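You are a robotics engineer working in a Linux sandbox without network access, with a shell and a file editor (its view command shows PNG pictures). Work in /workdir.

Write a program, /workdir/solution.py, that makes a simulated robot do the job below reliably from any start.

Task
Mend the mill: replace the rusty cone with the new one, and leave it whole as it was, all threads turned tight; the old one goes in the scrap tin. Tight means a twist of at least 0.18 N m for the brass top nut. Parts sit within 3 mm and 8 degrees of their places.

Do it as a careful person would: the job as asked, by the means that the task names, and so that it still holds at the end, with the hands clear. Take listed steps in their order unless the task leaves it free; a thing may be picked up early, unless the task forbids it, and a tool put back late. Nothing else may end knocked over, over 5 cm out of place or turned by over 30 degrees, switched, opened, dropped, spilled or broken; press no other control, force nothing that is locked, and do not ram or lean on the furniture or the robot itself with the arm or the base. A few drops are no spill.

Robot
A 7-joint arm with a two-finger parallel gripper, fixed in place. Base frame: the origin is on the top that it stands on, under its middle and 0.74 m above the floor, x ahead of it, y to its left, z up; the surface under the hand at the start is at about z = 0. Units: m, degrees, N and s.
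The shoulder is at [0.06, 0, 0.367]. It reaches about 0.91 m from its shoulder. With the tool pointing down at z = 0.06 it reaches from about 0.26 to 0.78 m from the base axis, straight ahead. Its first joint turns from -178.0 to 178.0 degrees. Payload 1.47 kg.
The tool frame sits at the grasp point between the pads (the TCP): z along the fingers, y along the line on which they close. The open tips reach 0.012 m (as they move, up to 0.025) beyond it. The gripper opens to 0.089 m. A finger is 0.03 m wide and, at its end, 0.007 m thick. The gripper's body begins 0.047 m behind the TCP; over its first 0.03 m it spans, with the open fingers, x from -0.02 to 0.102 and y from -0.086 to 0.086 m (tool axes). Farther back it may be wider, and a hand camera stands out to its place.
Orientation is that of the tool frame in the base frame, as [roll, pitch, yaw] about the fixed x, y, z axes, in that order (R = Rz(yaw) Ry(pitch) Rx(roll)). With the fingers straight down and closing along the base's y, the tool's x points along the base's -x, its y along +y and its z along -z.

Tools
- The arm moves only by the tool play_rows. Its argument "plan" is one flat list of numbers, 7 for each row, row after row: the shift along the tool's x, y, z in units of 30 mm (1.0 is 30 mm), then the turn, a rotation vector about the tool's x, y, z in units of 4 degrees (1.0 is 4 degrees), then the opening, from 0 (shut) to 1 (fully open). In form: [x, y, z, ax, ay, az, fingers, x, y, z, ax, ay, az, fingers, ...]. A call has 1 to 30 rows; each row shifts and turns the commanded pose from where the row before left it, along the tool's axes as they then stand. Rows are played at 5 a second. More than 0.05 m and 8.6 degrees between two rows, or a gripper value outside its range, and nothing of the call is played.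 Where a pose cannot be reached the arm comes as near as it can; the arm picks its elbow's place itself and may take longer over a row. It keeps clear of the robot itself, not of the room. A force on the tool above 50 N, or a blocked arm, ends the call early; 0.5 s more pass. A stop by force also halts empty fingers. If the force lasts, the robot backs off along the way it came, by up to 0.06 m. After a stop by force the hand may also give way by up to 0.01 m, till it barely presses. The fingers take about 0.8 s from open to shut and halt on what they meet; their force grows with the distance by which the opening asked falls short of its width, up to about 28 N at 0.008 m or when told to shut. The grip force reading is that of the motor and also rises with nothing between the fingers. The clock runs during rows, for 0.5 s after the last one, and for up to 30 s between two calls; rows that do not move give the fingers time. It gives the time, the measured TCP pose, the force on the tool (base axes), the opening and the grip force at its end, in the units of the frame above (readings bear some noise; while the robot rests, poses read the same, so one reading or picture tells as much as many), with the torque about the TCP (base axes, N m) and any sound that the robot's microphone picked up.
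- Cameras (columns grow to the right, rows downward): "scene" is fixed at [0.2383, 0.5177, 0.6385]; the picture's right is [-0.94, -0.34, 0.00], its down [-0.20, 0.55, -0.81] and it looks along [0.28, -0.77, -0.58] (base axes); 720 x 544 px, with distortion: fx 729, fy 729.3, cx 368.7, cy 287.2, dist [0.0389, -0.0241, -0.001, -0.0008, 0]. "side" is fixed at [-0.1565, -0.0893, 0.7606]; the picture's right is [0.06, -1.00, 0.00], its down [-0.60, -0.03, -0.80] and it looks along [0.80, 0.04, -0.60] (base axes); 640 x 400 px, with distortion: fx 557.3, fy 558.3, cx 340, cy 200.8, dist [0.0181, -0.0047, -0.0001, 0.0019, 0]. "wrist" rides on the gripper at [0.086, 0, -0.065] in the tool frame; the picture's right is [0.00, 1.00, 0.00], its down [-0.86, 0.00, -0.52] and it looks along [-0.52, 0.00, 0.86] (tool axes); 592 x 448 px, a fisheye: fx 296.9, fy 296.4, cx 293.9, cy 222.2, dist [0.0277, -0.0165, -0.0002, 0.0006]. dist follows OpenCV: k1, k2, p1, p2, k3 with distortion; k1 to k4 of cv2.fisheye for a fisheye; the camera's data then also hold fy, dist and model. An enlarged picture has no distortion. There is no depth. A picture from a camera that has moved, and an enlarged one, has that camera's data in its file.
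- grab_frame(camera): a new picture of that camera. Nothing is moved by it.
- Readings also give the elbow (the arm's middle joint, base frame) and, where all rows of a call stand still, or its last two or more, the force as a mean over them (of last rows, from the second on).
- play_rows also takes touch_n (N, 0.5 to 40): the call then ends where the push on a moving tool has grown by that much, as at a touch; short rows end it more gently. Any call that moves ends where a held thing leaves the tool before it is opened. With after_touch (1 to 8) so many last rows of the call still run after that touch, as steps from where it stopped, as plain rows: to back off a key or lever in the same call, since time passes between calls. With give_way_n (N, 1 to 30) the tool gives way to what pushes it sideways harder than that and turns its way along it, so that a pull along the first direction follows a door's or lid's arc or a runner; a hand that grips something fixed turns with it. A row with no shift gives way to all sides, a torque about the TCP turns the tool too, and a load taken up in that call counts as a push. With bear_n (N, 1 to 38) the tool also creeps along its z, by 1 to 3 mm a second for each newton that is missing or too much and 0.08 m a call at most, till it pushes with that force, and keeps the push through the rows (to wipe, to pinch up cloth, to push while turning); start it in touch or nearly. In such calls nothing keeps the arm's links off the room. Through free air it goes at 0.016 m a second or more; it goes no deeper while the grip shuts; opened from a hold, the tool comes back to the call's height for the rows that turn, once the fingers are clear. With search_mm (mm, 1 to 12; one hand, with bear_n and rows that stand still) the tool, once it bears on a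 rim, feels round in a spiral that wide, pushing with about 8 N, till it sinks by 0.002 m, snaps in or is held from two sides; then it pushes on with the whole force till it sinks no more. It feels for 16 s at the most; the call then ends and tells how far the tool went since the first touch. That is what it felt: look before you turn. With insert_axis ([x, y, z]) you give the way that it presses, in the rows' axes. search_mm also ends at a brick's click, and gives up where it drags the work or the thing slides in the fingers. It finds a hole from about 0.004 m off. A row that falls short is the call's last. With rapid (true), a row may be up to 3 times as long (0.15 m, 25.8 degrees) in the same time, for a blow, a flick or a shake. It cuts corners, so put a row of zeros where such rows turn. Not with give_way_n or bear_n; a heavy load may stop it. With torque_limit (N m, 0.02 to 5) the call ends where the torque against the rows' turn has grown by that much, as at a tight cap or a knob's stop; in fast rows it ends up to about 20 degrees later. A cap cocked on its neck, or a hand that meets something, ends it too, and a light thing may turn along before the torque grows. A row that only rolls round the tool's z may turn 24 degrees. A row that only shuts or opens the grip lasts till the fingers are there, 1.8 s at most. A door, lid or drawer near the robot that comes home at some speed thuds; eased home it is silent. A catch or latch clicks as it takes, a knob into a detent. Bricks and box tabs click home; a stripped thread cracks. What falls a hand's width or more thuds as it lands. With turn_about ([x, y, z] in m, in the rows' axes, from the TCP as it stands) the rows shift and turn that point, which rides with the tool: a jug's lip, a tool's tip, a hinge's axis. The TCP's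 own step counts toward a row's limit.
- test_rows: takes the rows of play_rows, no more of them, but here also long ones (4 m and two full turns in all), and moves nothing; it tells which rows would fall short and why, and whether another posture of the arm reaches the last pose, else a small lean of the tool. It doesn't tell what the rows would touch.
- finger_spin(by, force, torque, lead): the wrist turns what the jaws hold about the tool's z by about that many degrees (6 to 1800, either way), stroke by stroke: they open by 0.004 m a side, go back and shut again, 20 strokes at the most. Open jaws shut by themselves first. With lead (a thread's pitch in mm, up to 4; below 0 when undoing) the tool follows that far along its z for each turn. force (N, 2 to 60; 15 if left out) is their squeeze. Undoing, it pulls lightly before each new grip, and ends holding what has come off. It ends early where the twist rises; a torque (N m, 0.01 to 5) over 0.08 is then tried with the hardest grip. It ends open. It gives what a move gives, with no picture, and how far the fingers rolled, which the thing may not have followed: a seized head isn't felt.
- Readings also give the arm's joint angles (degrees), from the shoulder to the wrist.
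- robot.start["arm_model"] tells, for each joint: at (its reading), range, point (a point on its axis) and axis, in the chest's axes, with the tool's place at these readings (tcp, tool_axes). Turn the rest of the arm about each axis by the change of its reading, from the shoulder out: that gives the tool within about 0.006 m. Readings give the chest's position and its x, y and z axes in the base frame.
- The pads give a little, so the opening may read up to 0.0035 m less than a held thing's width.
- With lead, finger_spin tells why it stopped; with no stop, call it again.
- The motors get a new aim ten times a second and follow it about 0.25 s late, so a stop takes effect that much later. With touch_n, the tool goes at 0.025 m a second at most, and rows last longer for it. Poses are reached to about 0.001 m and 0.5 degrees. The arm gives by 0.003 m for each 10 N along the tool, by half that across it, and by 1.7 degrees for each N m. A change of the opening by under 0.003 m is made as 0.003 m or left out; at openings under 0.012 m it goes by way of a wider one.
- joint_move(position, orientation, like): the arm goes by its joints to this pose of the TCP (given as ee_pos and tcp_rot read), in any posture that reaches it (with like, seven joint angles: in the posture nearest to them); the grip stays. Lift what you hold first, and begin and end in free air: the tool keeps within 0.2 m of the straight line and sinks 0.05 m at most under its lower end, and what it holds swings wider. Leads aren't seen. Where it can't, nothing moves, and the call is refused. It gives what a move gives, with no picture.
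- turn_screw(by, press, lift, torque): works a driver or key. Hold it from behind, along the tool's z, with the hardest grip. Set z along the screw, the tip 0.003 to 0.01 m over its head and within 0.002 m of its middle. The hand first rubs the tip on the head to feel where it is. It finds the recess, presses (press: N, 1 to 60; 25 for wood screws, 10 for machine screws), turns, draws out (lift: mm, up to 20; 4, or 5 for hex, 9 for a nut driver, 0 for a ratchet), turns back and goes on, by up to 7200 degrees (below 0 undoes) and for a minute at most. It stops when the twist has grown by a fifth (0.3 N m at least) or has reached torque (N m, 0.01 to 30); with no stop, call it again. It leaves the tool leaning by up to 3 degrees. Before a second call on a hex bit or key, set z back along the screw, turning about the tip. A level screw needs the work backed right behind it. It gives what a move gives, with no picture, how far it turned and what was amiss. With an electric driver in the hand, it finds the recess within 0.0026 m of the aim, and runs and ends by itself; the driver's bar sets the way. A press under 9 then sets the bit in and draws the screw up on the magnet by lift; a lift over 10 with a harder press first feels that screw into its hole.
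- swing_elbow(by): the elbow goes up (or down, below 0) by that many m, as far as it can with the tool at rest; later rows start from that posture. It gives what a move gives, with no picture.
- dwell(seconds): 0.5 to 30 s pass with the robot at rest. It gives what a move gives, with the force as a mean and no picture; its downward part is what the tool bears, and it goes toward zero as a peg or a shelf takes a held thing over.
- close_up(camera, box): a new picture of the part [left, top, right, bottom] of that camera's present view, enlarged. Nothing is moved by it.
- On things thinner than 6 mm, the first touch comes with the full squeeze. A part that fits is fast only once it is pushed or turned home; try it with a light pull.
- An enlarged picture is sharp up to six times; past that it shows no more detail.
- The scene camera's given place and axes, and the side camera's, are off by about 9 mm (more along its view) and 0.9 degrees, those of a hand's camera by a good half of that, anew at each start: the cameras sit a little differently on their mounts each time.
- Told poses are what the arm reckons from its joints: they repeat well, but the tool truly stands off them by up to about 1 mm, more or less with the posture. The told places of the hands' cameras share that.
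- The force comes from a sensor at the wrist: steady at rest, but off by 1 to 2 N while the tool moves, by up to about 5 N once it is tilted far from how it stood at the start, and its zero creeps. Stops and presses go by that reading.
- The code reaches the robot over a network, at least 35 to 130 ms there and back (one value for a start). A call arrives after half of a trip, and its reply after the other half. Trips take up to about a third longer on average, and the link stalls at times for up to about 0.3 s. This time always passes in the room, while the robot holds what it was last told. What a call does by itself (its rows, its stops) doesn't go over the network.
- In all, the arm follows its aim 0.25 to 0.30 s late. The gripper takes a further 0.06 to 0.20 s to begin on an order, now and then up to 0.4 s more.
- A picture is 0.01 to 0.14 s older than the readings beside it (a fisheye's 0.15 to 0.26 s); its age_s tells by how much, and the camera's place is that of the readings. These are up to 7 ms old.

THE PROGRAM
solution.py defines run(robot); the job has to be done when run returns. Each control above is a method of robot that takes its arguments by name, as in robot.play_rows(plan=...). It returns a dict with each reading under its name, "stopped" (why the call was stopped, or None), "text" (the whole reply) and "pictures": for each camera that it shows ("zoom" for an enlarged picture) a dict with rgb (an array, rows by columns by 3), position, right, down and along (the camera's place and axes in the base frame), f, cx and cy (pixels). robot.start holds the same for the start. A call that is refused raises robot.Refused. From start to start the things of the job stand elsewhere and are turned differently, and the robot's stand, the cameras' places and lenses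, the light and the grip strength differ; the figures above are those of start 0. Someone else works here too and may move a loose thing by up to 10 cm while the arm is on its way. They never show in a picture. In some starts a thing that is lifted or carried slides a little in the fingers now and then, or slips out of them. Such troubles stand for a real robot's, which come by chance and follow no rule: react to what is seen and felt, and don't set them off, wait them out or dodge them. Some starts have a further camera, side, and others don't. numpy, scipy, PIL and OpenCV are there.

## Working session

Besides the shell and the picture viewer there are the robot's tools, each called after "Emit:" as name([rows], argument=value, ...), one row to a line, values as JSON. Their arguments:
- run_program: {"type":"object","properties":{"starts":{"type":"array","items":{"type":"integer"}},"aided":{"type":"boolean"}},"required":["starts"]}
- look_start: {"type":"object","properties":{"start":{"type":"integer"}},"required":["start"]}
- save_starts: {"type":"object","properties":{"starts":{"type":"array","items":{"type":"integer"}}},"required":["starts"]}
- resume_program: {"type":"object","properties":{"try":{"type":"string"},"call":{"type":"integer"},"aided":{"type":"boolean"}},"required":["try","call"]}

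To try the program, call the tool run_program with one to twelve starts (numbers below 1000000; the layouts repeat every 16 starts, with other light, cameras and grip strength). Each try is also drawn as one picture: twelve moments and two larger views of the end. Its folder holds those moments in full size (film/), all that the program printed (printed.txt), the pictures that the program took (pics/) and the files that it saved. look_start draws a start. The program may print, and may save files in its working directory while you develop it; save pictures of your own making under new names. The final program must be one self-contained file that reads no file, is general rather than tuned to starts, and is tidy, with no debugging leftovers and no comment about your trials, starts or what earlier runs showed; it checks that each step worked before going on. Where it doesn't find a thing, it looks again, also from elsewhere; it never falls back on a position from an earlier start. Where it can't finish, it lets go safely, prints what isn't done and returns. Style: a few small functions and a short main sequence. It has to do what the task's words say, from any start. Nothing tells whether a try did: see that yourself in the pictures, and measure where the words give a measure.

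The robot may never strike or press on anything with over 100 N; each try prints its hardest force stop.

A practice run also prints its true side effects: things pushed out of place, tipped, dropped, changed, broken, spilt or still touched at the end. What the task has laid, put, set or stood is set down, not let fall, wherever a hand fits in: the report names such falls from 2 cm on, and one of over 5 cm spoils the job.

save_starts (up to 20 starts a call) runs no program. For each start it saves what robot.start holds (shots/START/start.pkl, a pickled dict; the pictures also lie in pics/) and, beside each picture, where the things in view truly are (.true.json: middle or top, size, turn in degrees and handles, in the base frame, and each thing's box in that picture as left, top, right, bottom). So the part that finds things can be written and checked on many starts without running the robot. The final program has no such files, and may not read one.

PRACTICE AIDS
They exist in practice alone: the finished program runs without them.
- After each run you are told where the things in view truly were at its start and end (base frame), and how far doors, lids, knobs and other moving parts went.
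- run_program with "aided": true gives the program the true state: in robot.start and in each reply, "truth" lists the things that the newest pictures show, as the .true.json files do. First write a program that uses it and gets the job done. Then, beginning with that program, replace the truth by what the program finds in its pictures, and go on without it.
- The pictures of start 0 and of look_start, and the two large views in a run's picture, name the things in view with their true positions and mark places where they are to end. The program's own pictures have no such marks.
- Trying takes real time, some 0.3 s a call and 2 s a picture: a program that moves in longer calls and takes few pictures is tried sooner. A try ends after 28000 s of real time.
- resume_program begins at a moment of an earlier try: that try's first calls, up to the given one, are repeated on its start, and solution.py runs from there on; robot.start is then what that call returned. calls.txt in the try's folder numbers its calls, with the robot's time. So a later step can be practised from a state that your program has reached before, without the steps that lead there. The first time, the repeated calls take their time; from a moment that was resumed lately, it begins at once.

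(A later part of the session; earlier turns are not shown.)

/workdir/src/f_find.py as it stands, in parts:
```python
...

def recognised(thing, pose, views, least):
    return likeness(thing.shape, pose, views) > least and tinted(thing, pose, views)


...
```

Emit:
run_program(starts=[48,52,55,56,57,58], aided=true)

```text
start 48: the program ran to its end; ended at 1127 s after 361 calls; force stops 0; side effects: none; picture: runs/022_start48/film.png
truly, at the start (base frame, m): pimento mill middle [0.551, -0.009, 0.081], turned -97.0 degrees; new cone middle [0.508, -0.23, 0.026], turned -17.0 degrees; mill crank middle [0.547, -0.041, 0.155], turned -97.0 degrees; brass top nut middle [0.551, -0.009, 0.161], turned -97.0 degrees; rusty cone middle [0.551, -0.009, 0.112], turned -97.0 degrees; scrap tin top [0.401, -0.155, 0.004], turned -44.0 degrees; wooden pusher middle [0.33, -0.026, 0.035], turned -45.0 degrees; thumb nut middle [0.317, 0.054, 0.012], turned -45.0 degrees; crank grip middle [0.346, 0.134, 0.023], turned -45.0 degrees; grater drum middle [0.409, 0.185, 0.046], turned -45.0 degrees; thumb nut middle [0.273, 0.01, 0.012], turned -45.0 degrees; grater crank middle [0.423, 0.083, 0.016], turned 45.0 degrees; lock pin middle [0.25, 0.073, 0.009], turned -45.0 degrees; scrap tin middle [0.401, -0.155, 0.011], turned -44.0 degrees; green grater base middle [0.265, 0.258, 0.023], turned -45.0 degrees
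truly, at the end (base frame, m): pimento mill middle [0.551, -0.009, 0.081], turned -97.0 degrees; new cone middle [0.551, -0.008, 0.112], turned 41.0 degrees; mill crank middle [0.548, -0.043, 0.152], turned -95.0 degrees; brass top nut middle [0.524, -0.356, 0.013], turned -64.0 degrees; rusty cone middle [0.409, -0.161, 0.016], turned -50.0 degrees; scrap tin top [0.401, -0.155, 0.004], turned -44.0 degrees; scrap tin middle [0.401, -0.155, 0.011], turned -44.0 degrees; pimento mill leaflet middle [0.738, 0.11, 0.133], turned -47.0 degrees; wooden pusher middle [0.33, -0.026, 0.035], turned -45.0 degrees; grater crank middle [0.423, 0.083, 0.016], turned 45.0 degrees
Trouble: the part slipped out of the fingers
Trouble: the part slipped out of the fingers
Trouble: the part slipped out of the fingers
Trouble: the part slipped out of the fingers
Trouble: the arm was stopped: stopped in row 2: the arm was blocked (hand on something outside); the commanded pose is now the measured one
Trouble: the arm was stopped: stopped in row 2: the arm was blocked (hand on something outside); the commanded pose is now the measured one
Trouble: the arm was stopped: stopped in row 2: the arm was blocked (hand on something outside); the commanded pose is now the measured one
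Trouble: the part slipped out of the fingers
Not done: the mill is not confirmed whole and tight. On its shaft: ['new cone', 'crank'] The rusty cone is in the tin.

start 52: the program ran to its end; ended at 1472 s after 339 calls; force stops 0; side effects: mill crank on the floor; picture: runs/022_start52/film.png
truly, at the start (base frame, m): pimento mill middle [0.39, -0.564, 0.081], turned -89.0 degrees; new cone middle [0.211, -0.423, 0.026], turned -178.0 degrees; mill crank middle [0.39, -0.597, 0.155], turned -89.0 degrees; brass top nut middle [0.39, -0.564, 0.161], turned -89.0 degrees; rusty cone middle [0.39, -0.564, 0.112], turned -89.0 degrees; scrap tin top [0.331, -0.371, 0.004], turned 127.0 degrees; wooden pusher middle [0.215, -0.252, 0.035], turned -90.0 degrees; scrap tin middle [0.331, -0.371, 0.011], turned 127.0 degrees
truly, at the end (base frame, m): pimento mill middle [0.39, -0.564, 0.081], turned -89.0 degrees; new cone middle [0.211, -0.423, 0.026], turned -178.0 degrees; mill crank middle [0.686, -0.741, -0.731], turned 163.0 degrees; brass top nut middle [0.19, -0.505, 0.011], turned -59.0 degrees; rusty cone middle [0.39, -0.564, 0.112], turned -89.0 degrees; scrap tin top [0.331, -0.371, 0.004], turned 127.0 degrees; grater drum middle [0.42, -0.158, 0.046], turned -90.0 degrees; coconut grater leaflet middle [0.634, 0.03, 0.133], turned -90.0 degrees; green grater base middle [0.37, -0.005, 0.023], turned -90.0 degrees; crank grip middle [0.34, -0.15, 0.023], turned -90.0 degrees; thumb nut middle [0.262, -0.186, 0.012], turned -90.0 degrees; grater crank middle [0.358, -0.24, 0.016], turned 0.0 degrees; coconut chunk middle [0.225, 0.065, 0.012], turned -78.0 degrees; lock pin middle [0.228, -0.125, 0.009], turned -90.0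 degrees; thumb nut middle [0.2, -0.186, 0.012], turned -90.0 degrees; wooden pusher middle [0.215, -0.252, 0.035], turned -90.0 degrees
Trouble: the part slipped out of the fingers
Trouble: the part slipped out of the fingers
Trouble: the part slipped out of the fingers
Trouble: the crank is nowhere to be seen
Trouble: the crank is nowhere to be seen
Trouble: the crank is nowhere to be seen
Trouble: the crank is nowhere to be seen
Trouble: the crank is nowhere to be seen
Not done: the mill is not confirmed whole and tight. On its shaft: ['rusty cone'] The rusty cone is not in the tin.

start 55: the program ran to its end; ended at 1360 s after 398 calls; force stops 0; side effects: none; picture: runs/022_start55/film.png
truly, at the start (base frame, m): pimento mill middle [0.38, -0.501, 0.081], turned -82.0 degrees; new cone middle [0.316, -0.632, 0.026], turned 50.0 degrees; mill crank middle [0.384, -0.533, 0.155], turned -82.0 degrees; brass top nut middle [0.38, -0.501, 0.161], turned -82.0 degrees; rusty cone middle [0.38, -0.501, 0.112], turned -82.0 degrees; scrap tin top [0.181, -0.509, 0.004], turned 46.0 degrees; wooden pusher middle [0.165, -0.352, 0.035], turned -90.0 degrees; scrap tin middle [0.181, -0.509, 0.011], turned 46.0 degrees; grater crank middle [0.308, -0.34, 0.016], turned 0.0 degrees; thumb nut middle [0.212, -0.286, 0.012], turned -90.0 degrees; thumb nut middle [0.15, -0.286, 0.012], turned -90.0 degrees; crank grip middle [0.29, -0.25, 0.023], turned -90.0 degrees; grater drum middle [0.37, -0.258, 0.046], turned -90.0 degrees
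truly, at the end (base frame, m): pimento mill middle [0.382, -0.497, 0.081], turned -82.0 degrees; new cone middle [0.382, -0.497, 0.112], turned 39.0 degrees; mill crank middle [0.388, -0.529, 0.155], turned -79.0 degrees; brass top nut middle [0.382, -0.497, 0.161], turned -100.0 degrees; rusty cone middle [0.185, -0.512, 0.03], turned -177.0 degrees; scrap tin top [0.184, -0.512, 0.004], turned 44.0 degrees; scrap tin middle [0.184, -0.512, 0.011], turned 44.0 degrees; wooden pusher middle [0.165, -0.352, 0.035], turned -90.0 degrees; grater crank middle [0.308, -0.34, 0.016], turned 0.0 degrees; thumb nut middle [0.212, -0.286, 0.012], turned -90.0 degrees; thumb nut middle [0.15, -0.286, 0.012], turned -90.0 degrees; crank grip middle [0.29, -0.25, 0.023], turned -90.0 degrees; lock pin middle [0.178, -0.225, 0.009], turned -90.0 degrees; grater drum middle [0.37, -0.258, 0.046], turned -90.0 degrees; pimento mill leaflet middle [0.582, -0.524, 0.133], turned -90.0 degrees
Trouble: the part slipped out of the fingers
Trouble: the part slipped out of the fingers
Trouble: the arm did not get where it was sent
Trouble: the top nut did not go on the shaft

start 56: the program ran to its end; ended at 1478 s after 429 calls; force stops 0; side effects: none; picture: runs/022_start56/film.png
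truly, at the start (base frame, m): pimento mill middle [0.333, -0.474, 0.081], turned -81.0 degrees; new cone middle [0.211, -0.66, 0.026], turned -101.0 degrees; mill crank middle [0.338, -0.506, 0.155], turned -81.0 degrees; brass top nut middle [0.333, -0.474, 0.161], turned -81.0 degrees; rusty cone middle [0.333, -0.474, 0.112], turned -81.0 degrees; scrap tin top [0.123, -0.557, 0.004], turned -77.0 degrees; grater drum middle [0.37, -0.208, 0.046], turned -90.0 degrees; crank grip middle [0.29, -0.2, 0.023], turned -90.0 degrees; coconut grater leaflet middle [0.584, -0.02, 0.133], turned -90.0 degrees; grater crank middle [0.308, -0.29, 0.016], turned 0.0 degrees; green grater base middle [0.32, -0.055, 0.023], turned -90.0 degrees; pimento mill leaflet middle [0.531, -0.472, 0.133], turned -89.0 degrees; thumb nut middle [0.212, -0.236, 0.012], turned -90.0 degrees
truly, at the end (base frame, m): pimento mill middle [0.332, -0.473, 0.081], turned -79.0 degrees; new cone middle [0.332, -0.473, 0.112], turned 166.0 degrees; mill crank middle [0.338, -0.505, 0.155], turned -81.0 degrees; brass top nut middle [0.332, -0.473, 0.161], turned -62.0 degrees; rusty cone middle [0.122, -0.558, 0.03], turned 163.0 degrees; scrap tin top [0.123, -0.56, 0.004], turned -77.0 degrees; scrap tin middle [0.123, -0.56, 0.011], turned -77.0 degrees; wooden pusher middle [0.165, -0.302, 0.035], turned -90.0 degrees; thumb nut middle [0.15, -0.236, 0.012], turned -90.0 degrees; grater crank middle [0.308, -0.29, 0.016], turned 0.0 degrees; thumb nut middle [0.212, -0.236, 0.012], turned -90.0 degrees; pimento mill leaflet middle [0.531, -0.472, 0.133], turned -89.0 degrees
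Trouble: the part slipped out of the fingers
Trouble: the part slipped out of the fingers
Trouble: the top nut did not go on the shaft

start 57: the program ran to its end; ended at 1130 s after 364 calls; force stops 2, the hardest at 116 N; side effects: none; picture: runs/022_start57/film.png
truly, at the start (base frame, m): pimento mill middle [0.387, -0.444, 0.081], turned -107.0 degrees; new cone middle [0.074, -0.564, 0.026], turned 14.0 degrees; mill crank middle [0.377, -0.476, 0.155], turned -107.0 degrees; brass top nut middle [0.387, -0.444, 0.161], turned -107.0 degrees; rusty cone middle [0.387, -0.445, 0.112], turned -107.0 degrees; scrap tin top [0.222, -0.419, 0.004], turned -46.0 degrees; wooden pusher middle [0.215, -0.302, 0.035], turned -90.0 degrees; thumb nut middle [0.262, -0.236, 0.012], turned -90.0 degrees; scrap tin middle [0.222, -0.419, 0.011], turned -46.0 degrees; grater crank middle [0.358, -0.29, 0.016], turned 0.0 degrees; thumb nut middle [0.2, -0.236, 0.012], turned -90.0 degrees; crank grip middle [0.34, -0.2, 0.023], turned -90.0 degrees; grater drum middle [0.42, -0.208, 0.046], turned -90.0 degrees; lock pin middle [0.228, -0.175, 0.009], turned -90.0 degrees
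truly, at the end (base frame, m): pimento mill middle [0.387, -0.444, 0.081], turned -107.0 degrees; new cone middle [0.387, -0.445, 0.112], turned -79.0 degrees; mill crank middle [0.25, -0.33, 0.013], turned 159.0 degrees; brass top nut middle [0.252, -0.58, 0.011], turned 111.0 degrees; rusty cone middle [0.229, -0.428, 0.03], turned 161.0 degrees; scrap tin top [0.229, -0.43, 0.004], turned -51.0 degrees; wooden pusher middle [0.25, -0.311, 0.035], turned -95.0 degrees; grater crank middle [0.358, -0.29, 0.016], turned 0.0 degrees; thumb nut middle [0.262, -0.236, 0.012], turned -90.0 degrees; crank grip middle [0.34, -0.2, 0.023], turned -90.0 degrees; thumb nut middle [0.2, -0.236, 0.012], turned -90.0 degrees; grater drum middle [0.42, -0.208, 0.046], turned -90.0 degrees; scrap tin middle [0.229, -0.43, 0.011], turned -51.0 degrees; lock pin middle [0.228, -0.175, 0.009], turned -90.0 degrees; green grater base middle [0.37, -0.055, 0.023], turned -90.0 degrees; pimento mill leaflet middle [0.621, -0.47, 0.133], turned -89.0 degrees
Trouble: the part slipped out of the fingers
Trouble: the fingers met something on their way to the crank
Trouble: the fingers met something on their way to the crank
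Trouble: the arm was stopped: stopped in row 6: the force on the tool passed its limit at 50 N (the readings are from after the stop); the commanded pose is now the measured one
Trouble: the arm was stopped: stopped in row 7: the force on the tool passed its limit at 116 N (the readings are from after the stop); the commanded pose is now the measured one
Trouble: the fingers met something on their way to the crank
Trouble: the part slipped out of the fingers
Trouble: the fingers met something on their way to the crank
Not done: the mill is not confirmed whole and tight. On its shaft: ['new cone'] The rusty cone is in the tin.

start 58: the program ran to its end; ended at 901 s after 278 calls; force stops 0; side effects: none; picture: runs/022_start58/film.png
truly, at the start (base frame, m): pimento mill middle [0.37, -0.41, 0.081], turned -75.0 degrees; new cone middle [0.205, -0.481, 0.026], turned -50.0 degrees; mill crank middle [0.379, -0.442, 0.155], turned -75.0 degrees; brass top nut middle [0.37, -0.41, 0.161], turned -75.0 degrees; rusty cone middle [0.371, -0.41, 0.112], turned -75.0 degrees; scrap tin top [0.03, -0.503, 0.004], turned 171.0 degrees; grater drum middle [0.37, -0.158, 0.046], turned -90.0 degrees; crank grip middle [0.29, -0.15, 0.023], turned -90.0 degrees; grater crank middle [0.308, -0.24, 0.016], turned 0.0 degrees; coconut grater leaflet middle [0.584, 0.03, 0.133], turned -90.0 degrees; pimento mill leaflet middle [0.571, -0.436, 0.133], turned -92.0 degrees; green grater base middle [0.32, -0.005, 0.023], turned -90.0 degrees; thumb nut middle [0.212, -0.186, 0.012], turned -90.0 degrees; wooden pusher middle [0.165, -0.252, 0.035], turned -90.0 degrees; thumb nut middle [0.15, -0.186, 0.012], turned -90.0 degrees; lock pin middle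 [0.178, -0.125, 0.009], turned -90.0 degrees
truly, at the end (base frame, m): pimento mill middle [0.37, -0.408, 0.081], turned -75.0 degrees; new cone middle [0.371, -0.409, 0.112], turned -41.0 degrees; mill crank middle [0.379, -0.44, 0.155], turned -76.0 degrees; brass top nut middle [0.37, -0.408, 0.161], turned -80.0 degrees; rusty cone middle [0.03, -0.503, 0.03], turned 129.0 degrees; scrap tin top [0.03, -0.503, 0.004], turned 171.0 degrees; scrap tin middle [0.03, -0.503, 0.011], turned 171.0 degrees; wooden pusher middle [0.165, -0.252, 0.035], turned -90.0 degrees; thumb nut middle [0.15, -0.186, 0.012], turned -90.0 degrees; thumb nut middle [0.212, -0.186, 0.012], turned -90.0 degrees
Trouble: the part slipped out of the fingers
Trouble: the top nut did not go on the shaft
```

```bash
cd /workdir; grep -nE "TROUBLE|DROP" runs/022_start57/trace.txt | cut -c1-140; n=$(grep -n "limit at 50" runs/022_start57/trace.txt | head -1 | cut -d: -f1); sed -n "$((n-42)),$((n+34))p" runs/022_start57/trace.txt | sed -E 's/ +/ /g; s/recognised/R/' | cut -c1-190
```

```text
111:!! EMULATED DROP
112:!! TROUBLE the part slipped out of the fingers
251:!! TROUBLE the fingers met something on their way to the crank
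305:!! TROUBLE the fingers met something on their way to the crank
354:!! TROUBLE the arm was stopped: stopped in row 6: the force on the tool passed its limit at 50 N (the readings are from after the stop);
376:!! TROUBLE the arm was stopped: stopped in row 7: the force on the tool passed its limit at 116 N (the readings are from after the stop)
406:!! TROUBLE the fingers met something on their way to the crank
463:!! EMULATED DROP
464:!! TROUBLE the part slipped out of the fingers
523:!! TROUBLE the fingers met something on their way to the crank
226 723s joint_ [ 265.1 -424.4 380. ] y2 l-0 F [-0.2 -0.2 -1.3] w88.3 j [-56 -1 -8 110 0 72 114] 
== survey crank cpu97 mb333
== rummage crank cpu97 mb333
227 727s play_r [ 387.4 -443.4 250. ] y-259 l-0 F [-0.3 -0.6 -0.7] w88.3 j [-58 20 5 105 -2 56 26] 
228 pic 76 close_up
 R mill True like 0.80 tint [7 8] [ 387.1 -444.6 80.5] y72.6 t0.0 err [ 0.1 -0.6 -0.5] y-107 t0
229 728s play_r [ 387.4 -443.4 249.9] y-259 l-0 F [-0.1 -0.7 -0.9] w88.3 j [-58 20 5 105 -2 56 26] 
230 pic 77 close_up
231 733s play_r [ 387.1 -443.3 249.1] y-139 l-0 F [-0.2 -0.4 -0.8] w88.3 j [-72 21 21 104 -9 56 -89] 
232 pic 78 close_up
233 740s play_r [ 387.4 -443.2 249.6] y11 l0 F [-0.1 -0.5 -1. ] w88.3 j [-47 20 -7 104 3 56 113] 
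234 741s play_r [ 387.6 -443.3 249.9] y11 l0 F [-0.1 -0.7 -0.8] w88.3 j [-47 20 -7 104 3 56 113] 
235 pic 79 close_up
 see_on_shaft crank like 0.17 dzNone None 
236 751s play_r [ 264. -423. 359.3] y2 l-0 F [-0.3 -0.7 -1. ] w88.3 j [-50 -1 -14 113 0 68 114] 
237 pic 80 grab_frame
238 756s play_r [ 263.7 -423.1 358.9] y-238 l0 F [-0.4 -0.8 -0.9] w88.3 j [-48 -1 -16 113 0 68 -6] 
239 pic 81 grab_frame
240 761s play_r [ 264. -422.8 359.2] y-118 l0 F [-0.1 -0.2 -0.9] w88.3 j [ -45 -1 -19 113 0 68 -126] 
241 pic 82 grab_frame
242 784s play_r [ 187.8 -374.5 248.4] y62 l0 F [-0.1 -0.6 -0.7] w88.3 j [-61 -8 -10 140 -2 48 48] 
243 785s play_r [ 187.9 -375.9 250.6] y62 l0 F [ 0. -0.6 -1.1] w88.3 j [-61 -8 -10 139 -2 49 48] 
244 pic 83 close_up
245 790s play_r [ 188.2 -376.6 250.3] y-188 l0 F [-0.1 -0.3 -0.8] w88.3 j [-51 -8 -20 139 -4 49 -60] 
246 pic 84 close_up
 R crank True like 0.78 tint [69 14] [ 164.1 -333. 14.4] y11.7 t73.0 err [0.1 0. 1.4] y12 t76
== gather cpu124 mb333
== put_on new cone cpu124 mb333
== put_on crank cpu124 mb333
== fetch crank cpu124 mb333
247 797s play_r [ 230.5 -427.8 250.3] y48 l0 F [-0.1 -0.4 -1. ] w88.3 j [-50 4 -18 126 2 51 62] 
248 pic 85 close_up
 R scrap tin True like 0.92 tint [3 5] [ 229.8 -427.5 21.8] y38.0 t0.0 err [-0.2 -0.5 10.8] y-52 t0
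249 798s play_r [ 230.5 -427.7 250.3] y49 l0 F [-0.4 -0.5 -1. ] w88.3 j [-50 4 -18 126 2 51 62] 
250 pic 86 close_up
 R rusty cone True like 0.90 tint [49 30] [ 229.7 -426.9 30. ] y-91.9 t0.0 err [-0.3 0.1 0. ] y160 t0
 plan_grasp crank t73 y85 l-35 pt[66. 0. 23.] w24 at[ 0. 0. 22.]
251 802s play_r [ 164.5 -333.5 250.3] y85 l0 F [-0.2 -0.6 -0.8] w39.7 j [-56 -18 -17 148 -7 50 27] 
252 pic 87 close_up
 R crank True like 0.72 tint [69 12] [ 163.9 -333.1 14.4] y11.8 t73.0 err [-0.1 -0.1 1.4] y12 t76
 plan_grasp crank t73 y-260 l-28 pt[66. 0. 23.] w24 at[ 0. 0. 20.]
253 807s play_r [ 189.7 -288.9 250.3] y-259 l-28 F [-0.1 0.2 -1.1] w39.7 j [-25 -55 -45 171 -70 46 64] 
254 809s play_r [ 189.4 -289.2 77.2] y-259 l-28 F [ 0. 0. -0.9] w39.7 j [ 30 -33 -112 162 -136 34 121] stopped in row 6: the force on the tool passed its limit at 50 N (the readings are from
!! TROUBLE the arm was stopped: stopped in row 6: the force on the tool passed its limit at 50 N (the readings are from after the stop); the commanded pose is now the measured one
== back_off cpu126 mb333
255 812s dwell seconds=2 [ 189.5 -289.6 77.2] y-259 l-28 F [-0.1 -0.1 -0.7] w39.7 j [ 30 -33 -112 162 -136 34 121] 
256 820s play_r touch_n=10 [ 190. -289.3 250.6] y-259 l-28 F [ 0. -0.2 -1.1] w39.7 j [-23 -58 -48 171 -72 48 66] 
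257 821s play_r [ 189.9 -289.3 250.5] y-259 l-28 F [ 0.2 0. -0.9] w88.3 j [-23 -58 -48 171 -72 48 66] 
== gather cpu126 mb333
== put_on new cone cpu126 mb333
== put_on crank cpu126 mb333
== fetch crank cpu126 mb333
258 825s play_r [ 230.9 -427.4 249.9] y48 l-0 F [-0.1 -0.7 -0.7] w88.3 j [ 36 -17 -101 125 -21 54 80] 
259 pic 88 close_up
 R scrap tin True like 0.91 tint [2 3] [ 229.8 -427.5 21.8] y38.1 t0.0 err [-0.2 -0.5 10.8] y-52 t0
260 826s play_r [ 230.7 -427.3 249.8] y48 l-0 F [-0.1 -0.5 -0.7] w88.3 j [ 36 -17 -101 125 -21 54 80] 
261 pic 89 close_up
 R rusty cone True like 0.91 tint [48 30] [ 229.8 -426.9 30. ] y-95.9 t0.0 err [-0.2 0.1 0. ] y160 t0
 plan_grasp crank t73 y-260 l-28 pt[66. 0. 23.] w24 at[ 0. 0. 20.]
262 831s play_r [ 164.6 -332.6 250.8] y-259 l-0 F [ 0. -0.7 -0.8] w39.7 j [ -5 -40 -64 145 -41 62 39] 
263 pic 90 close_up
 R crank True like 0.64 tint [67 11] [ 164.1 -333.9 14.4] y11.6 t73.0 err [ 0.1 -0.9 1.4] y12 t76
 plan_grasp crank t73 y85 l-35 pt[66. 0. 23.] w24 at[ 0. 0. 22.]
264 835s play_r [ 199.1 -280.1 250.1] y85 l-35 F [ 0.1 0.4 -0.9] w39.7 j [-27 -48 -30 172 -72 47 93] 
265 837s play_r [ 199.1 -279.9 75.3] y85 l-35 F [-0.3 0.3 -1.1] w39.7 j [ -27 12 -28 159 -134 24 175] stopped in row 7: the force on the tool passed its limit at 116 N (the readings are from
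!! TROUBLE the arm was stopped: stopped in row 7: the force on the tool passed its limit at 116 N (the readings are from after the stop); the commanded pose is now the measured one
== back_off cpu128 mb333
266 839s dwell seconds=2 [ 199.7 -279.9 76.6] y85 l-35 F [ 0. 0.1 -1. ] w39.7 j [ -27 12 -28 159 -134 24 175] 
267 848s play_r touch_n=10 [ 199. -279.5 251.5] y85 l-35 F [ 0. 0.3 -1. ] w39.7 j [-131 -59 56 158 -117 -39 154] 
268 850s play_r [ 199.1 -279.5 251.4] y85 l-35 F [-0.1 0.1 -1. ] w88.8 j [-131 -58 56 158 -117 -39 154] 
269 852s play_r [ 198.3 -279.8 381.5] y85 l-35 F [ 0.2 0.1 -1.1] w88.8 j [-137 -62 42 140 -132 -60 161] 
270 856s joint_ [ 290.7 -406.9 379.7] y6 l-0 F [-0.3 -0.8 -1.1] w88.8 j [-63 -2 2 110 0 72 114] 
== gather cpu128 mb333
== put_on new cone cpu128 mb333
== put_on crank cpu128 mb333
== fetch crank cpu128 mb333
271 858s play_r [ 229.5 -427.6 250.2] y48 l0 F [-0.1 -0.5 -0.6] w88.8 j [-66 4 -3 126 1 50 63] 
```

View /workdir/runs/022_start57/film.png

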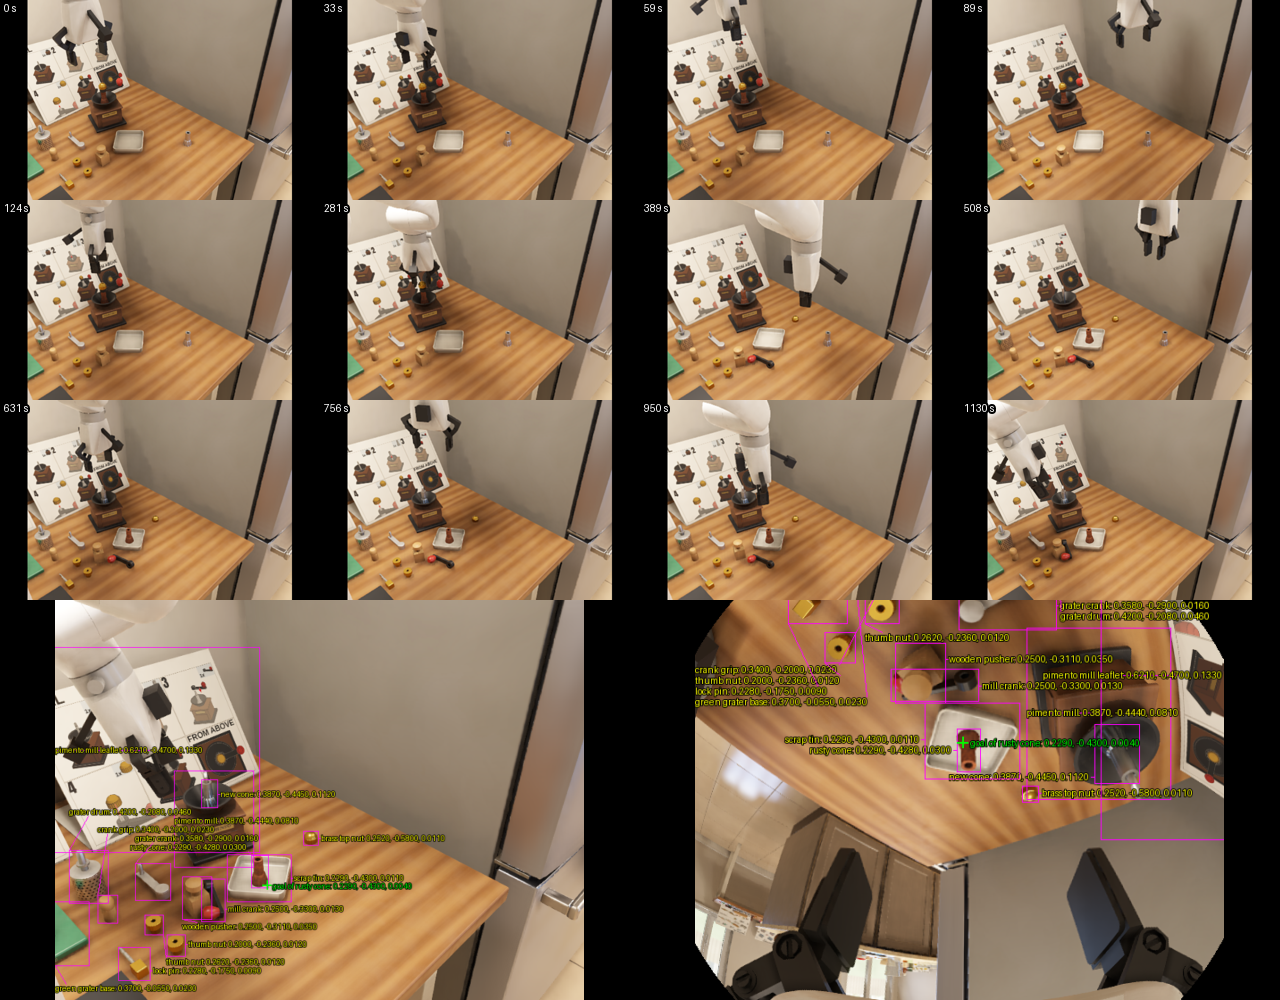

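```bash
cd /workdir && grep -nE "TROUBLE|DROP" runs/022_start48/trace.txt | cut -c1-100; n=$(grep -n "was blocked" runs/022_start48/trace.txt | head -1 | cut -d: -f1); sed -n "$((n-22)),$((n+62))p" runs/022_start48/trace.txt | grep -v " pic " | sed -E 's/ +/ /g; s/recognised/R/' | cut -c1-150
```

```text
69:!! EMULATED DROP
70:!! TROUBLE the part slipped out of the fingers
160:!! EMULATED DROP
161:!! TROUBLE the part slipped out of the fingers
344:!! TROUBLE the part slipped out of the fingers
426:!! TROUBLE the part slipped out of the fingers
460:!! TROUBLE the arm was stopped: stopped in row 2: the arm was blocked (hand on something outside
485:!! TROUBLE the arm was stopped: stopped in row 2: the arm was blocked (hand on something outside
510:!! TROUBLE the arm was stopped: stopped in row 2: the arm was blocked (hand on something outside
540:!! TROUBLE the part slipped out of the fingers
311 1019s play_r [ 580.3 -179.9 248.4] y-252 l0 F [ 0. -0.7 0.4] w88.8 j [-30 20 13 104 -5 56 57] 
313 1024s play_r [ 580.2 -180. 249.4] y-142 l-0 F [-0.1 -0.8 0.4] w88.8 j [-47 22 31 104 -14 57 -48] 
 R top nut True like 0.74 tint [21 81] [ 606.7 -189. 13. ] y18.1 t90.3 err [-0.3 -0. -0. ] y15 t90
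== gather cpu183 mb330
== put_on new cone cpu183 mb330
== put_on crank cpu183 mb330
== put_on top nut cpu183 mb330
== fetch top nut cpu183 mb330
 plan_grasp top nut t90 y-255 l35 pt[0. 0. 7.] w26 at[ 5. 0. 18.]
315 1031s play_r [ 607.2 -189.1 248.6] y-254 l0 F [-0.1 -0.4 0.4] w42.2 j [-30 25 13 97 -6 58 60] 
 R top nut True like 0.78 tint [24 81] [ 606.4 -189.1 13. ] y17.5 t90.3 err [-0.6 -0.1 -0. ] y15 t90
 plan_grasp top nut t90 y-255 l35 pt[0. 0. 7.] w26 at[ 5. 0. 18.]
317 1034s play_r [ 615.2 -219.4 248.8] y-255 l35 F [-0.1 -0.8 0.3] w42.2 j [-40 56 18 50 12 99 48] 
318 1036s play_r [ 614.2 -219.1 69.5] y-255 l35 F [-0.1 -0.5 0.4] w42.2 j [-38 69 14 55 11 82 41] 
319 1037s play_r [ 614.1 -219.2 71.9] y-255 l35 F [ 0. -0.4 0.3] w42.2 j [-38 69 14 55 11 82 41] 
 R top nut True like 0.67 tint [44 79] [ 610.8 -201.1 13. ] y17.3 t90.3 err [ 3.8 -12.1 -0. ] y15 t90
 plan_grasp top nut t90 y-255 l35 pt[0. 0. 7.] w26 at[ 5. 0. 18.]
321 1038s play_r [ 617.2 -229.7 72. ] y-256 l35 F [-0.2 -0.6 0.8] w42.2 j [-38 72 14 49 11 86 42] stopped in row 2: the arm was blocked (hand on somet
!! TROUBLE the arm was stopped: stopped in row 2: the arm was blocked (hand on something outside); the commanded pose is now the measured one
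== back_off cpu183 mb330
322 1041s dwell seconds=2 [ 617. -229.9 72. ] y-256 l35 F [-0.3 -0.5 0.9] w42.2 j [-38 72 14 49 11 86 42] 
323 1049s play_r touch_n=10 [ 617.3 -229.7 249.1] y-256 l35 F [-0.2 -0.3 0.4] w42.2 j [-38 60 15 42 13 103 48] 
324 1051s play_r [ 617.3 -229.8 249.3] y-256 l35 F [-0.3 -0.2 0.4] w88.8 j [-38 60 15 42 13 103 48] 
== gather cpu183 mb330
== put_on new cone cpu183 mb330
== put_on crank cpu183 mb330
== put_on top nut cpu183 mb330
== fetch top nut cpu183 mb330
 plan_grasp top nut t90 y-255 l35 pt[0. 0. 7.] w26 at[ 5. 0. 18.]
325 1054s play_r [ 610.5 -201.1 249.7] y-256 l0 F [-0.3 -0.5 0.3] w41.9 j [-26 27 7 94 -4 59 58] 
 R top nut True like 0.80 tint [23 80] [ 606.7 -189.4 13. ] y17.9 t90.3 err [-0.3 -0.4 -0. ] y15 t90
 plan_grasp top nut t90 y-255 l35 pt[0. 0. 7.] w26 at[ 5. -0. 18.]
327 1056s play_r [ 606.6 -190. 249.3] y-255 l0 F [-0.1 -0.4 0.3] w41.9 j [-26 25 8 97 -4 59 58] 
 R top nut True like 0.78 tint [24 81] [ 606.9 -189.3 13. ] y17.8 t90.3 err [-0.1 -0.3 -0. ] y15 t90
 plan_grasp top nut t90 y-255 l35 pt[0. 0. 7.] w26 at[ 5. -0. 18.]
329 1059s play_r [ 615.3 -219.8 249.8] y-255 l35 F [-0.3 -0.2 0.3] w41.9 j [-38 56 15 48 13 100 47] 
330 1061s play_r [ 614.3 -219.5 70.1] y-255 l35 F [-0.2 -0.2 0.4] w41.9 j [-37 69 12 54 13 83 40] 
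 R top nut True like 0.68 tint [43 82] [ 610.7 -200.9 13. ] y21.5 t90.3 err [ 3.7 -11.9 -0. ] y15 t90
 plan_grasp top nut t90 y-251 l35 pt[0. 0. 7.] w26 at[10. 0. 14.]
332 1063s play_r [ 609.7 -215.5 70.9] y-252 l35 F [-0.1 -0.5 0.4] w41.9 j [-36 69 12 54 12 84 39] stopped in row 2: the arm was blocked (hand on somet
!! TROUBLE the arm was stopped: stopped in row 2: the arm was blocked (hand on something outside); the commanded pose is now the measured one
== back_off cpu184 mb330
333 1066s dwell seconds=2 [ 609.8 -215.4 70.8] y-252 l35 F [ 0.1 -0.3 0.5] w41.9 j [-36 69 12 54 12 84 39] 
334 1074s play_r touch_n=10 [ 609.4 -215.8 249.7] y-252 l35 F [-0.2 0. 0.4] w41.9 j [-37 55 13 50 14 101 44] 
335 1075s play_r [ 609.4 -215.8 249.5] y-252 l35 F [-0.3 -0.1 0.6] w88.4 j [-37 55 13 50 14 101 44] 
== gather cpu184 mb330
== put_on new cone cpu184 mb330
== put_on crank cpu184 mb330
== put_on top nut cpu184 mb330
== fetch top nut cpu184 mb330
 plan_grasp top nut t90 y-251 l35 pt[0. 0. 7.] w26 at[10. 0. 14.]
336 1079s play_r [ 610.3 -201.1 249.7] y-251 l-0 F [ 0.1 -0.3 0.4] w41.6 j [-25 26 6 95 -3 59 53] 
 R top nut True like 0.79 tint [24 82] [ 607. -188.8 13. ] y17.7 t90.3 err [-0. 0.2 -0. ] y15 t90
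 plan_grasp top nut t90 y-255 l35 pt[0. 0. 7.] w26 at[10. 0. 14.]
338 1080s play_r [ 606.1 -188.2 249.8] y-255 l0 F [ 0.1 -0.5 0.3] w41.6 j [-24 25 5 97 -3 58 58] 
 R top nut True like 0.79 tint [23 81] [ 606.4 -189.2 13. ] y17.7 t90.3 err [-0.6 -0.2 -0. ] y15 t90
 plan_grasp top nut t90 y-255 l35 pt[0. 0. 7.] w26 at[ 5. 0. 18.]
340 1083s play_r [ 613.8 -220.2 250. ] y-255 l35 F [-0.1 -0.2 0.9] w41.6 j [-37 55 11 49 16 100 46] 
341 1085s play_r [ 614.4 -219.3 70.5] y-255 l35 F [-0.2 -0.4 0.4] w41.6 j [-36 69 11 54 14 83 40] 
 R top nut True like 0.66 tint [44 82] [ 610.5 -199.6 13. ] y18.0 t90.3 err [ 3.5 -10.6 -0. ] y15 t90
 plan_grasp top nut t90 y-255 l35 pt[0. 0. 7.] w26 at[ 5. 0. 18.]
343 1088s play_r [ 608.8 -220.6 71.4] y-255 l35 F [-0.1 0.1 0.4] w41.6 j [-37 68 11 56 14 82 40] stopped in row 2: the arm was blocked (hand on someth
!! TROUBLE the arm was stopped: stopped in row 2: the arm was blocked (hand on something outside); the commanded pose is now the measured one
== back_off cpu184 mb330
344 1090s dwell seconds=2 [ 608.7 -220.6 71.3] y-255 l35 F [0. 0. 0.4] w41.6 j [-37 68 11 56 14 82 40] 
345 1098s play_r touch_n=10 [ 609.3 -220.5 250.3] y-255 l35 F [-0.4 -0.2 0.5] w41.6 j [-37 54 12 51 15 100 46] 
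346 1100s play_r [ 609.3 -220.4 250.1] y-255 l35 F [-0.3 -0.3 0.5] w88.8 j [-37 54 12 51 15 100 46] 
== gather cpu184 mb330
== put_on new cone cpu184 mb330
== put_on crank cpu184 mb330
== put_on top nut cpu184 mb330
== fetch top nut cpu184 mb330
 plan_grasp top nut t90 y-255 l35 pt[0. 0. 7.] w26 at[ 5. 0. 18.]
347 1104s play_r [ 611. -199.8 250.5] y-255 l-0 F [-0.2 -0.3 0.3] w41.6 j [-24 26 4 95 -2 59 56] 
```

```bash
cd /workdir && n=$(grep -n "did not get where" runs/022_start55/trace.txt | head -1 | cut -d: -f1); sed -n "$((n-16)),$((n+8))p" runs/022_start55/trace.txt | grep -v " pic " | sed -E 's/ +/ /g; s/recognised/R/' | cut -c1-170; n=$(grep -n "FALSE VERDICT" runs/022_start55/trace.txt | head -1 | cut -d: -f1); sed -n "$((n-2)),$((n+14))p" runs/022_start55/trace.txt | grep -v " pic " | sed -E 's/ +/ /g; s/recognised/R/' | cut -c1-150
```

```text
 R crank True like 0.58 tint [65 17] [ 154.9 -487.7 13.3] y104.9 t163.0 err [0.9 0.3 2.3] y106 t166
 plan_grasp crank t163 y90 l14 pt[0. 0. 6.5] w24 at[10. 0. 18.]
155 650s play_r [ 163.6 -527.9 249.9] y90 l14 F [0.3 0. 0.1] w40.3 j [-60 30 -25 90 15 77 1] 
156 651s play_r [ 164. -527.9 81.9] y90 l14 F [ 0.5 -0.1 -0.1] w40.3 j [-62 45 -21 95 21 58 -3] 
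157 654s play_r touch_n=6 [ 164.1 -516.5 33.4] y90 l14 F [0.4 0. 0.2] w40.3 j [-63 50 -19 97 23 52 -4] 
158 656s play_r [ 164.1 -516.6 33.5] y90 l14 F [0.1 0.1 0.2] w23.6 j [-63 50 -19 97 23 52 -4] 
159 658s play_r touch_n=12 [ 164. -523. 62.7] y90 l14 F [ 0.3 -0.1 -0.7] w23.6 j [-62 47 -20 96 22 55 -4] 
== set_down cpu123 mb322
160 662s play_r [ 43.6 -596. 249.6] y24 l-0 F [-0.3 0.1 -0.4] w23.6 j [-61 34 -39 91 23 63 50] 
 see_held crank True like 0.40 [ 8.9 -0.5 11.9] lean 178.2 err [-0.2 0.4 0.2] y35 t179
162 668s play_r [ 34.8 -605.2 249.6] y-18 l-60 F [-1.1 2.2 -0.2] w23.6 j [-50 72 -58 54 -2 94 108] 
163 670s play_r [ 35.3 -605.3 107.2] y-17 l-60 F [-1.1 2.3 -0.1] w23.6 j [-55 86 -52 46 2 90 117] 
164 672s play_r touch_n=3 [ 35.3 -605. 77.9] y-18 l-60 F [-1.3 2.5 1.2] w23.6 j [-57 90 -52 41 3 91 119] stopped in row 2: the force on the tool changed by as much as was
165 674s play_r [ 35.3 -605. 77.8] y-17 l-60 F [-1.1 2.2 0.6] w40.0 j [-57 90 -51 41 3 91 119] 
166 675s play_r [ 55.5 -610.8 90.3] y-17 l-60 F [-1.1 2.2 0.8] w40.0 j [-64 94 -50 23 1 101 119] 
!! TROUBLE the arm did not get where it was sent
== back_off cpu125 mb322
167 677s dwell seconds=2 [ 55.4 -610.5 90.2] y-17 l-60 F [-1.2 2.3 0.7] w40.0 j [-64 94 -51 23 2 101 119] 
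168 684s play_r touch_n=10 [ 55.7 -610.9 250.4] y-17 l-60 F [-1.2 2.3 0.6] w40.0 j [-54 74 -53 44 -5 100 110] 
169 686s play_r [ 55.4 -610.8 250.2] y-17 l-60 F [-1.1 2.2 0.5] w88.4 j [-54 74 -53 44 -5 100 110] 
== survey crank cpu125 mb322
170 690s play_r [ 55.2 -612.8 359.6] y-25 l-0 F [-0.3 0.1 0.1] w88.4 j [-63 34 -41 72 22 82 102] 
172 695s play_r [ 55.7 -612.6 359.7] y-264 l0 F [-0.3 0.3 0.2] w88.4 j [-75 30 -22 73 11 80 -12] 
340 1115s finger by=300 force=30 lead=1.25 [ 382.5 -500.4 183.8] y-24 l-0 F [0.3 0.1 0.5] w39.2 j [-20 44 -48 93 38 60 124] 300.0 
341 1116s play_r [ 382.6 -500. 183.8] y-24 l-0 F [0.5 1.4 0.9] w25.6 j [-20 44 -48 93 38 60 124] 
!! EMULATED FALSE VERDICT
!! TROUBLE the top nut did not go on the shaft
== back_off cpu204 mb322
342 1119s dwell seconds=2 [ 382.6 -500. 183.8] y-24 l-0 F [0.7 1.8 0.7] w25.6 j [-20 44 -48 93 38 60 124] 
343 1120s play_r touch_n=10 [ 382.8 -498.1 183.9] y-24 l-0 F [-0.4 5.6 0.9] w25.6 j [-20 44 -48 93 38 60 124] stopped in row 1: the force on the tool 
344 1121s play_r touch_n=3 [ 382.8 -497.9 183.8] y-24 l-0 F [-0.5 5. 1.1] w25.6 j [-20 44 -48 93 38 60 124] stopped in row 1: the force on the tool ch
345 1123s play_r [ 382.8 -497.8 183.8] y-24 l-0 F [0.3 0. 0.6] w41.2 j [-20 44 -48 94 38 60 124] 
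346 1124s play_r [ 383. -500.4 234.1] y-24 l-0 F [0.2 0. 0.4] w41.2 j [-19 41 -51 91 34 66 126] 
== back_off cpu204 mb322
347 1127s dwell seconds=2 [ 382.9 -500.4 233.8] y-24 l-0 F [0.2 0.1 0.4] w41.2 j [-19 41 -51 91 34 66 126] 
348 1128s play_r touch_n=10 [ 382.1 -500.1 250.2] y-24 l-0 F [0.3 0.1 0.4] w41.2 j [-19 40 -52 90 33 68 126] 
349 1130s play_r [ 382.1 -500.1 250.1] y-24 l-0 F [0.2 0. 0.4] w88.4 j [-19 40 -52 90 33 68 126] 
== survey top nut cpu204 mb322
== rummage top nut cpu204 mb322
350 1135s play_r [ 380.6 -501.2 249.7] y-263 l-0 F [0.4 0.1 0.5] w88.4 j [-33 31 -30 92 17 61 15] 
```

View /workdir/runs/022_start48/film.png

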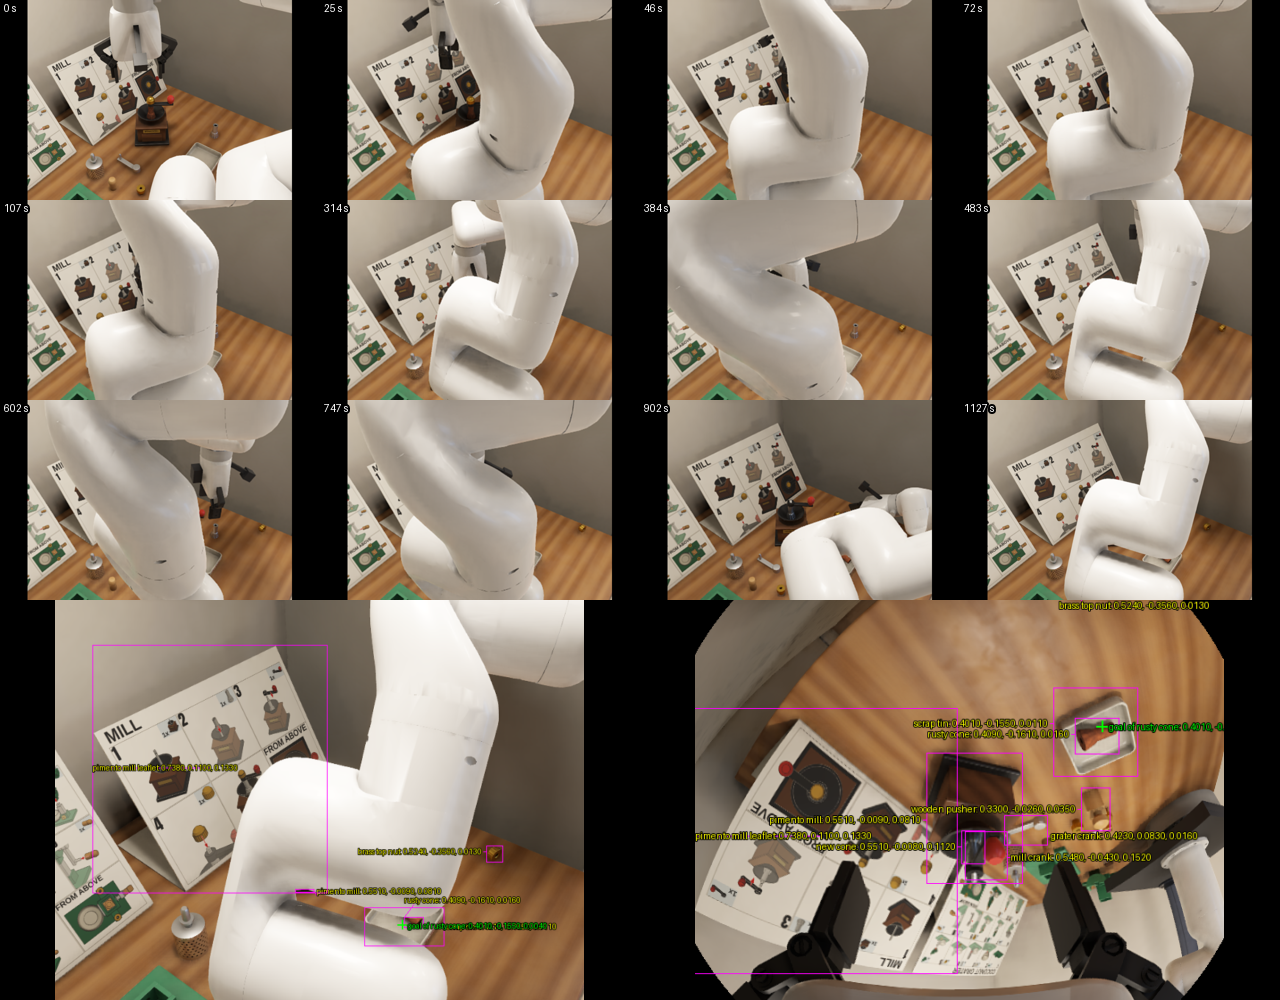

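```bash
cd /workdir && for n in 344 426 540; do sed -n "$((n-9)),$((n))p" runs/022_start48/trace.txt | grep -v " pic " | sed -E 's/ +/ /g; s/recognised/R/; s/j \[[^]]*\]//' | cut -c1-200; echo; done; grep -H "left the tool" runs/0[12]*/trace.txt | sed -E 's/ +/ /g; s/runs\///; s/\/trace.txt//; s/j \[[^]]*\]//; s/F \[[^]]*\]//' | cut -c1-130
```

```text
 R top nut True like 0.68 tint [27 82] [ 506.3 -406.9 13. ] y-152.2 t90.0 err [-0.7 1.1 -0. ] y-61 t90
 plan_grasp top nut t90 y-151 l35 pt[0. 0. 7.] w26 at[10. 0. 14.]
241 798s play_r [ 528.5 -395.3 71.4] y-151 l35 F [-0.4 -0.8 0.4] w42.2  
242 800s play_r touch_n=6 [ 503.4 -409.1 30.7] y-151 l35 F [-0.1 -0.5 0.3] w42.2  
243 802s play_r [ 503.5 -408.8 30.6] y-151 l35 F [-0.3 -0.3 0.4] w26.7  
244 804s play_r touch_n=12 [ 518.6 -400.3 55.1] y-151 l35 F [-0.1 -0.1 -0.3] w26.7  
== set_down cpu119 mb330
245 808s play_r [ 584.1 -257.9 250.9] y-135 l0 F [-0.1 -0.4 0.3] w0.0  stopped in row 17: the held thing left the tool
!! TROUBLE the part slipped out of the fingers

295 961s play_r [ 618.4 -196.1 77.6] y-151 l-0 F [-0.1 -0.7 0.4] w42.9  
 R top nut True like 0.71 tint [26 81] [ 618.3 -197.9 10.6] y-8.0 t0.0 err [-0.7 -0.9 -0.4] y-36 t0
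 plan_grasp top nut t0 y-173 l-0 pt[0. 0. 7.] w26 at[ 0. 0. 20.]
297 963s play_r [ 618.1 -198.5 77.6] y-173 l-0 F [-0.1 -0.7 0.4] w42.9  
298 966s play_r touch_n=6 [ 618.3 -198.2 27.8] y-173 l-0 F [-0.2 -0.7 0.3] w42.9  
299 967s play_r [ 618.3 -198.2 27.9] y-173 l0 F [ 0.1 -0.5 0.4] w26.4  
300 969s play_r touch_n=12 [ 618.6 -198.7 57.6] y-173 l-0 F [ 0.1 -0.5 -0.2] w26.4  
301 971s play_r [ 617.9 -198.6 190. ] y-173 l-0 F [-0.1 -0.7 0.4] w0.0  stopped in row 5: the held thing left the tool
!! TROUBLE the part slipped out of the fingers

 R top nut True like 0.71 tint [29 82] [ 606.7 -189.6 13. ] y12.7 t90.3 err [-0.3 -0.6 -0. ] y15 t90
 plan_grasp top nut t90 y-260 l35 pt[0. 0. 7.] w26 at[10. 0. 14.]
354 1112s play_r [ 611.9 -213.9 70.7] y-260 l35 F [-0.1 0. 0.3] w41.6  
355 1115s play_r touch_n=6 [ 606.9 -185.5 30.3] y-260 l35 F [-0.1 -0.3 0.3] w41.6  
356 1116s play_r [ 606.9 -185.6 30.4] y-260 l35 F [-0.2 -0.1 0.4] w26.7  
357 1118s play_r touch_n=12 [ 609.7 -203.1 54.4] y-260 l35 F [-0.4 0.1 -0.1] w26.7  
== set_down cpu185 mb330
358 1121s play_r [ 609.4 -203.2 250.5] y-260 l20 F [-0.3 -0.3 0.4] w0.0  stopped in row 9: the held thing left the tool
!! TROUBLE the part slipped out of the fingers

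012_start3:77 305s play_r touch_n=15 [ 226.4 -410.3 199.1] y-240 l-0  w0.0  stopped in row 3: the held thing left the tool
013_start3:114 373s play_r [ -36.2 -387.1 249.7] y-205 l-0  w0.0  stopped in row 12: the held thing left the tool
014_start11:76 266s play_r [ 341.8 -479.6 250.8] y-49 l-0  w0.0  stopped in row 3: the held thing left the tool
016_start3:48 292s play_r [ 226.2 -411. 248.7] y-95 l0  w0.0  stopped in row 3: the held thing left the tool
017_start19:49 328s play_r [ 91.4 -460.9 250.6] y54 l0  w0.0  stopped in row 30: the held thing left the tool
018_start33:404 1215s play_r [ -30.9 -529.8 199.4] y89 l0  w0.0  stopped in row 5: the held thing left the tool
019_start29:122 1137s play_r [ 347.8 -613.6 251.3] y-88 l0  w0.0  stopped in row 5: the held thing left the tool
019_start31:153 655s play_r touch_n=6 [ 350.3 -439.8 186.6] y-261 l-8  w0.0  stopped in row 2: the held thing left the tool
020_start47:146 524s play_r [ 222.8 -691. 201.9] y-221 l-28  w0.0  stopped in row 4: the held thing left the tool
020_start47:226 725s play_r touch_n=15 [ -35.4 -404.2 81.3] y83 l0  w0.0  stopped in row 2: the held thing left the tool
021_start48:438 1602s play_r [ 502.1 -238.2 249.9] y-240 l-0  w0.0  stopped in row 14: the held thing left the tool
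021_start50:142 492s play_r touch_n=15 [ 289.4 -349.6 81.7] y-112 l-0  w0.0  stopped in row 2: the held thing left the tool
021_start50:165 551s play_r [ 295.4 -445.9 250.6] y-167 l-0  w0.0  stopped in row 16: the held thing left the tool
021_start54:232 686s play_r touch_n=15 [ 126. -394.6 56.8] y13 l-0  w0.0  stopped in row 2: the held thing left the tool
022_start48:245 808s play_r [ 584.1 -257.9 250.9] y-135 l0  w0.0  stopped in row 17: the held thing left the tool
022_start48:301 971s play_r [ 617.9 -198.6 190. ] y-173 l-0  w0.0  stopped in row 5: the held thing left the tool
022_start48:358 1121s play_r [ 609.4 -203.2 250.5] y-260 l20  w0.0  stopped in row 9: the held thing left the tool
022_start52:74 369s play_r [ 154.8 -545.6 250.2] y-183 l-60  w0.0  stopped in row 14: the held thing left the tool
022_start56:53 310s play_r [ 155.5 -433.8 250.4] y-255 l-0  w0.0  stopped in row 30: the held thing left the tool
```

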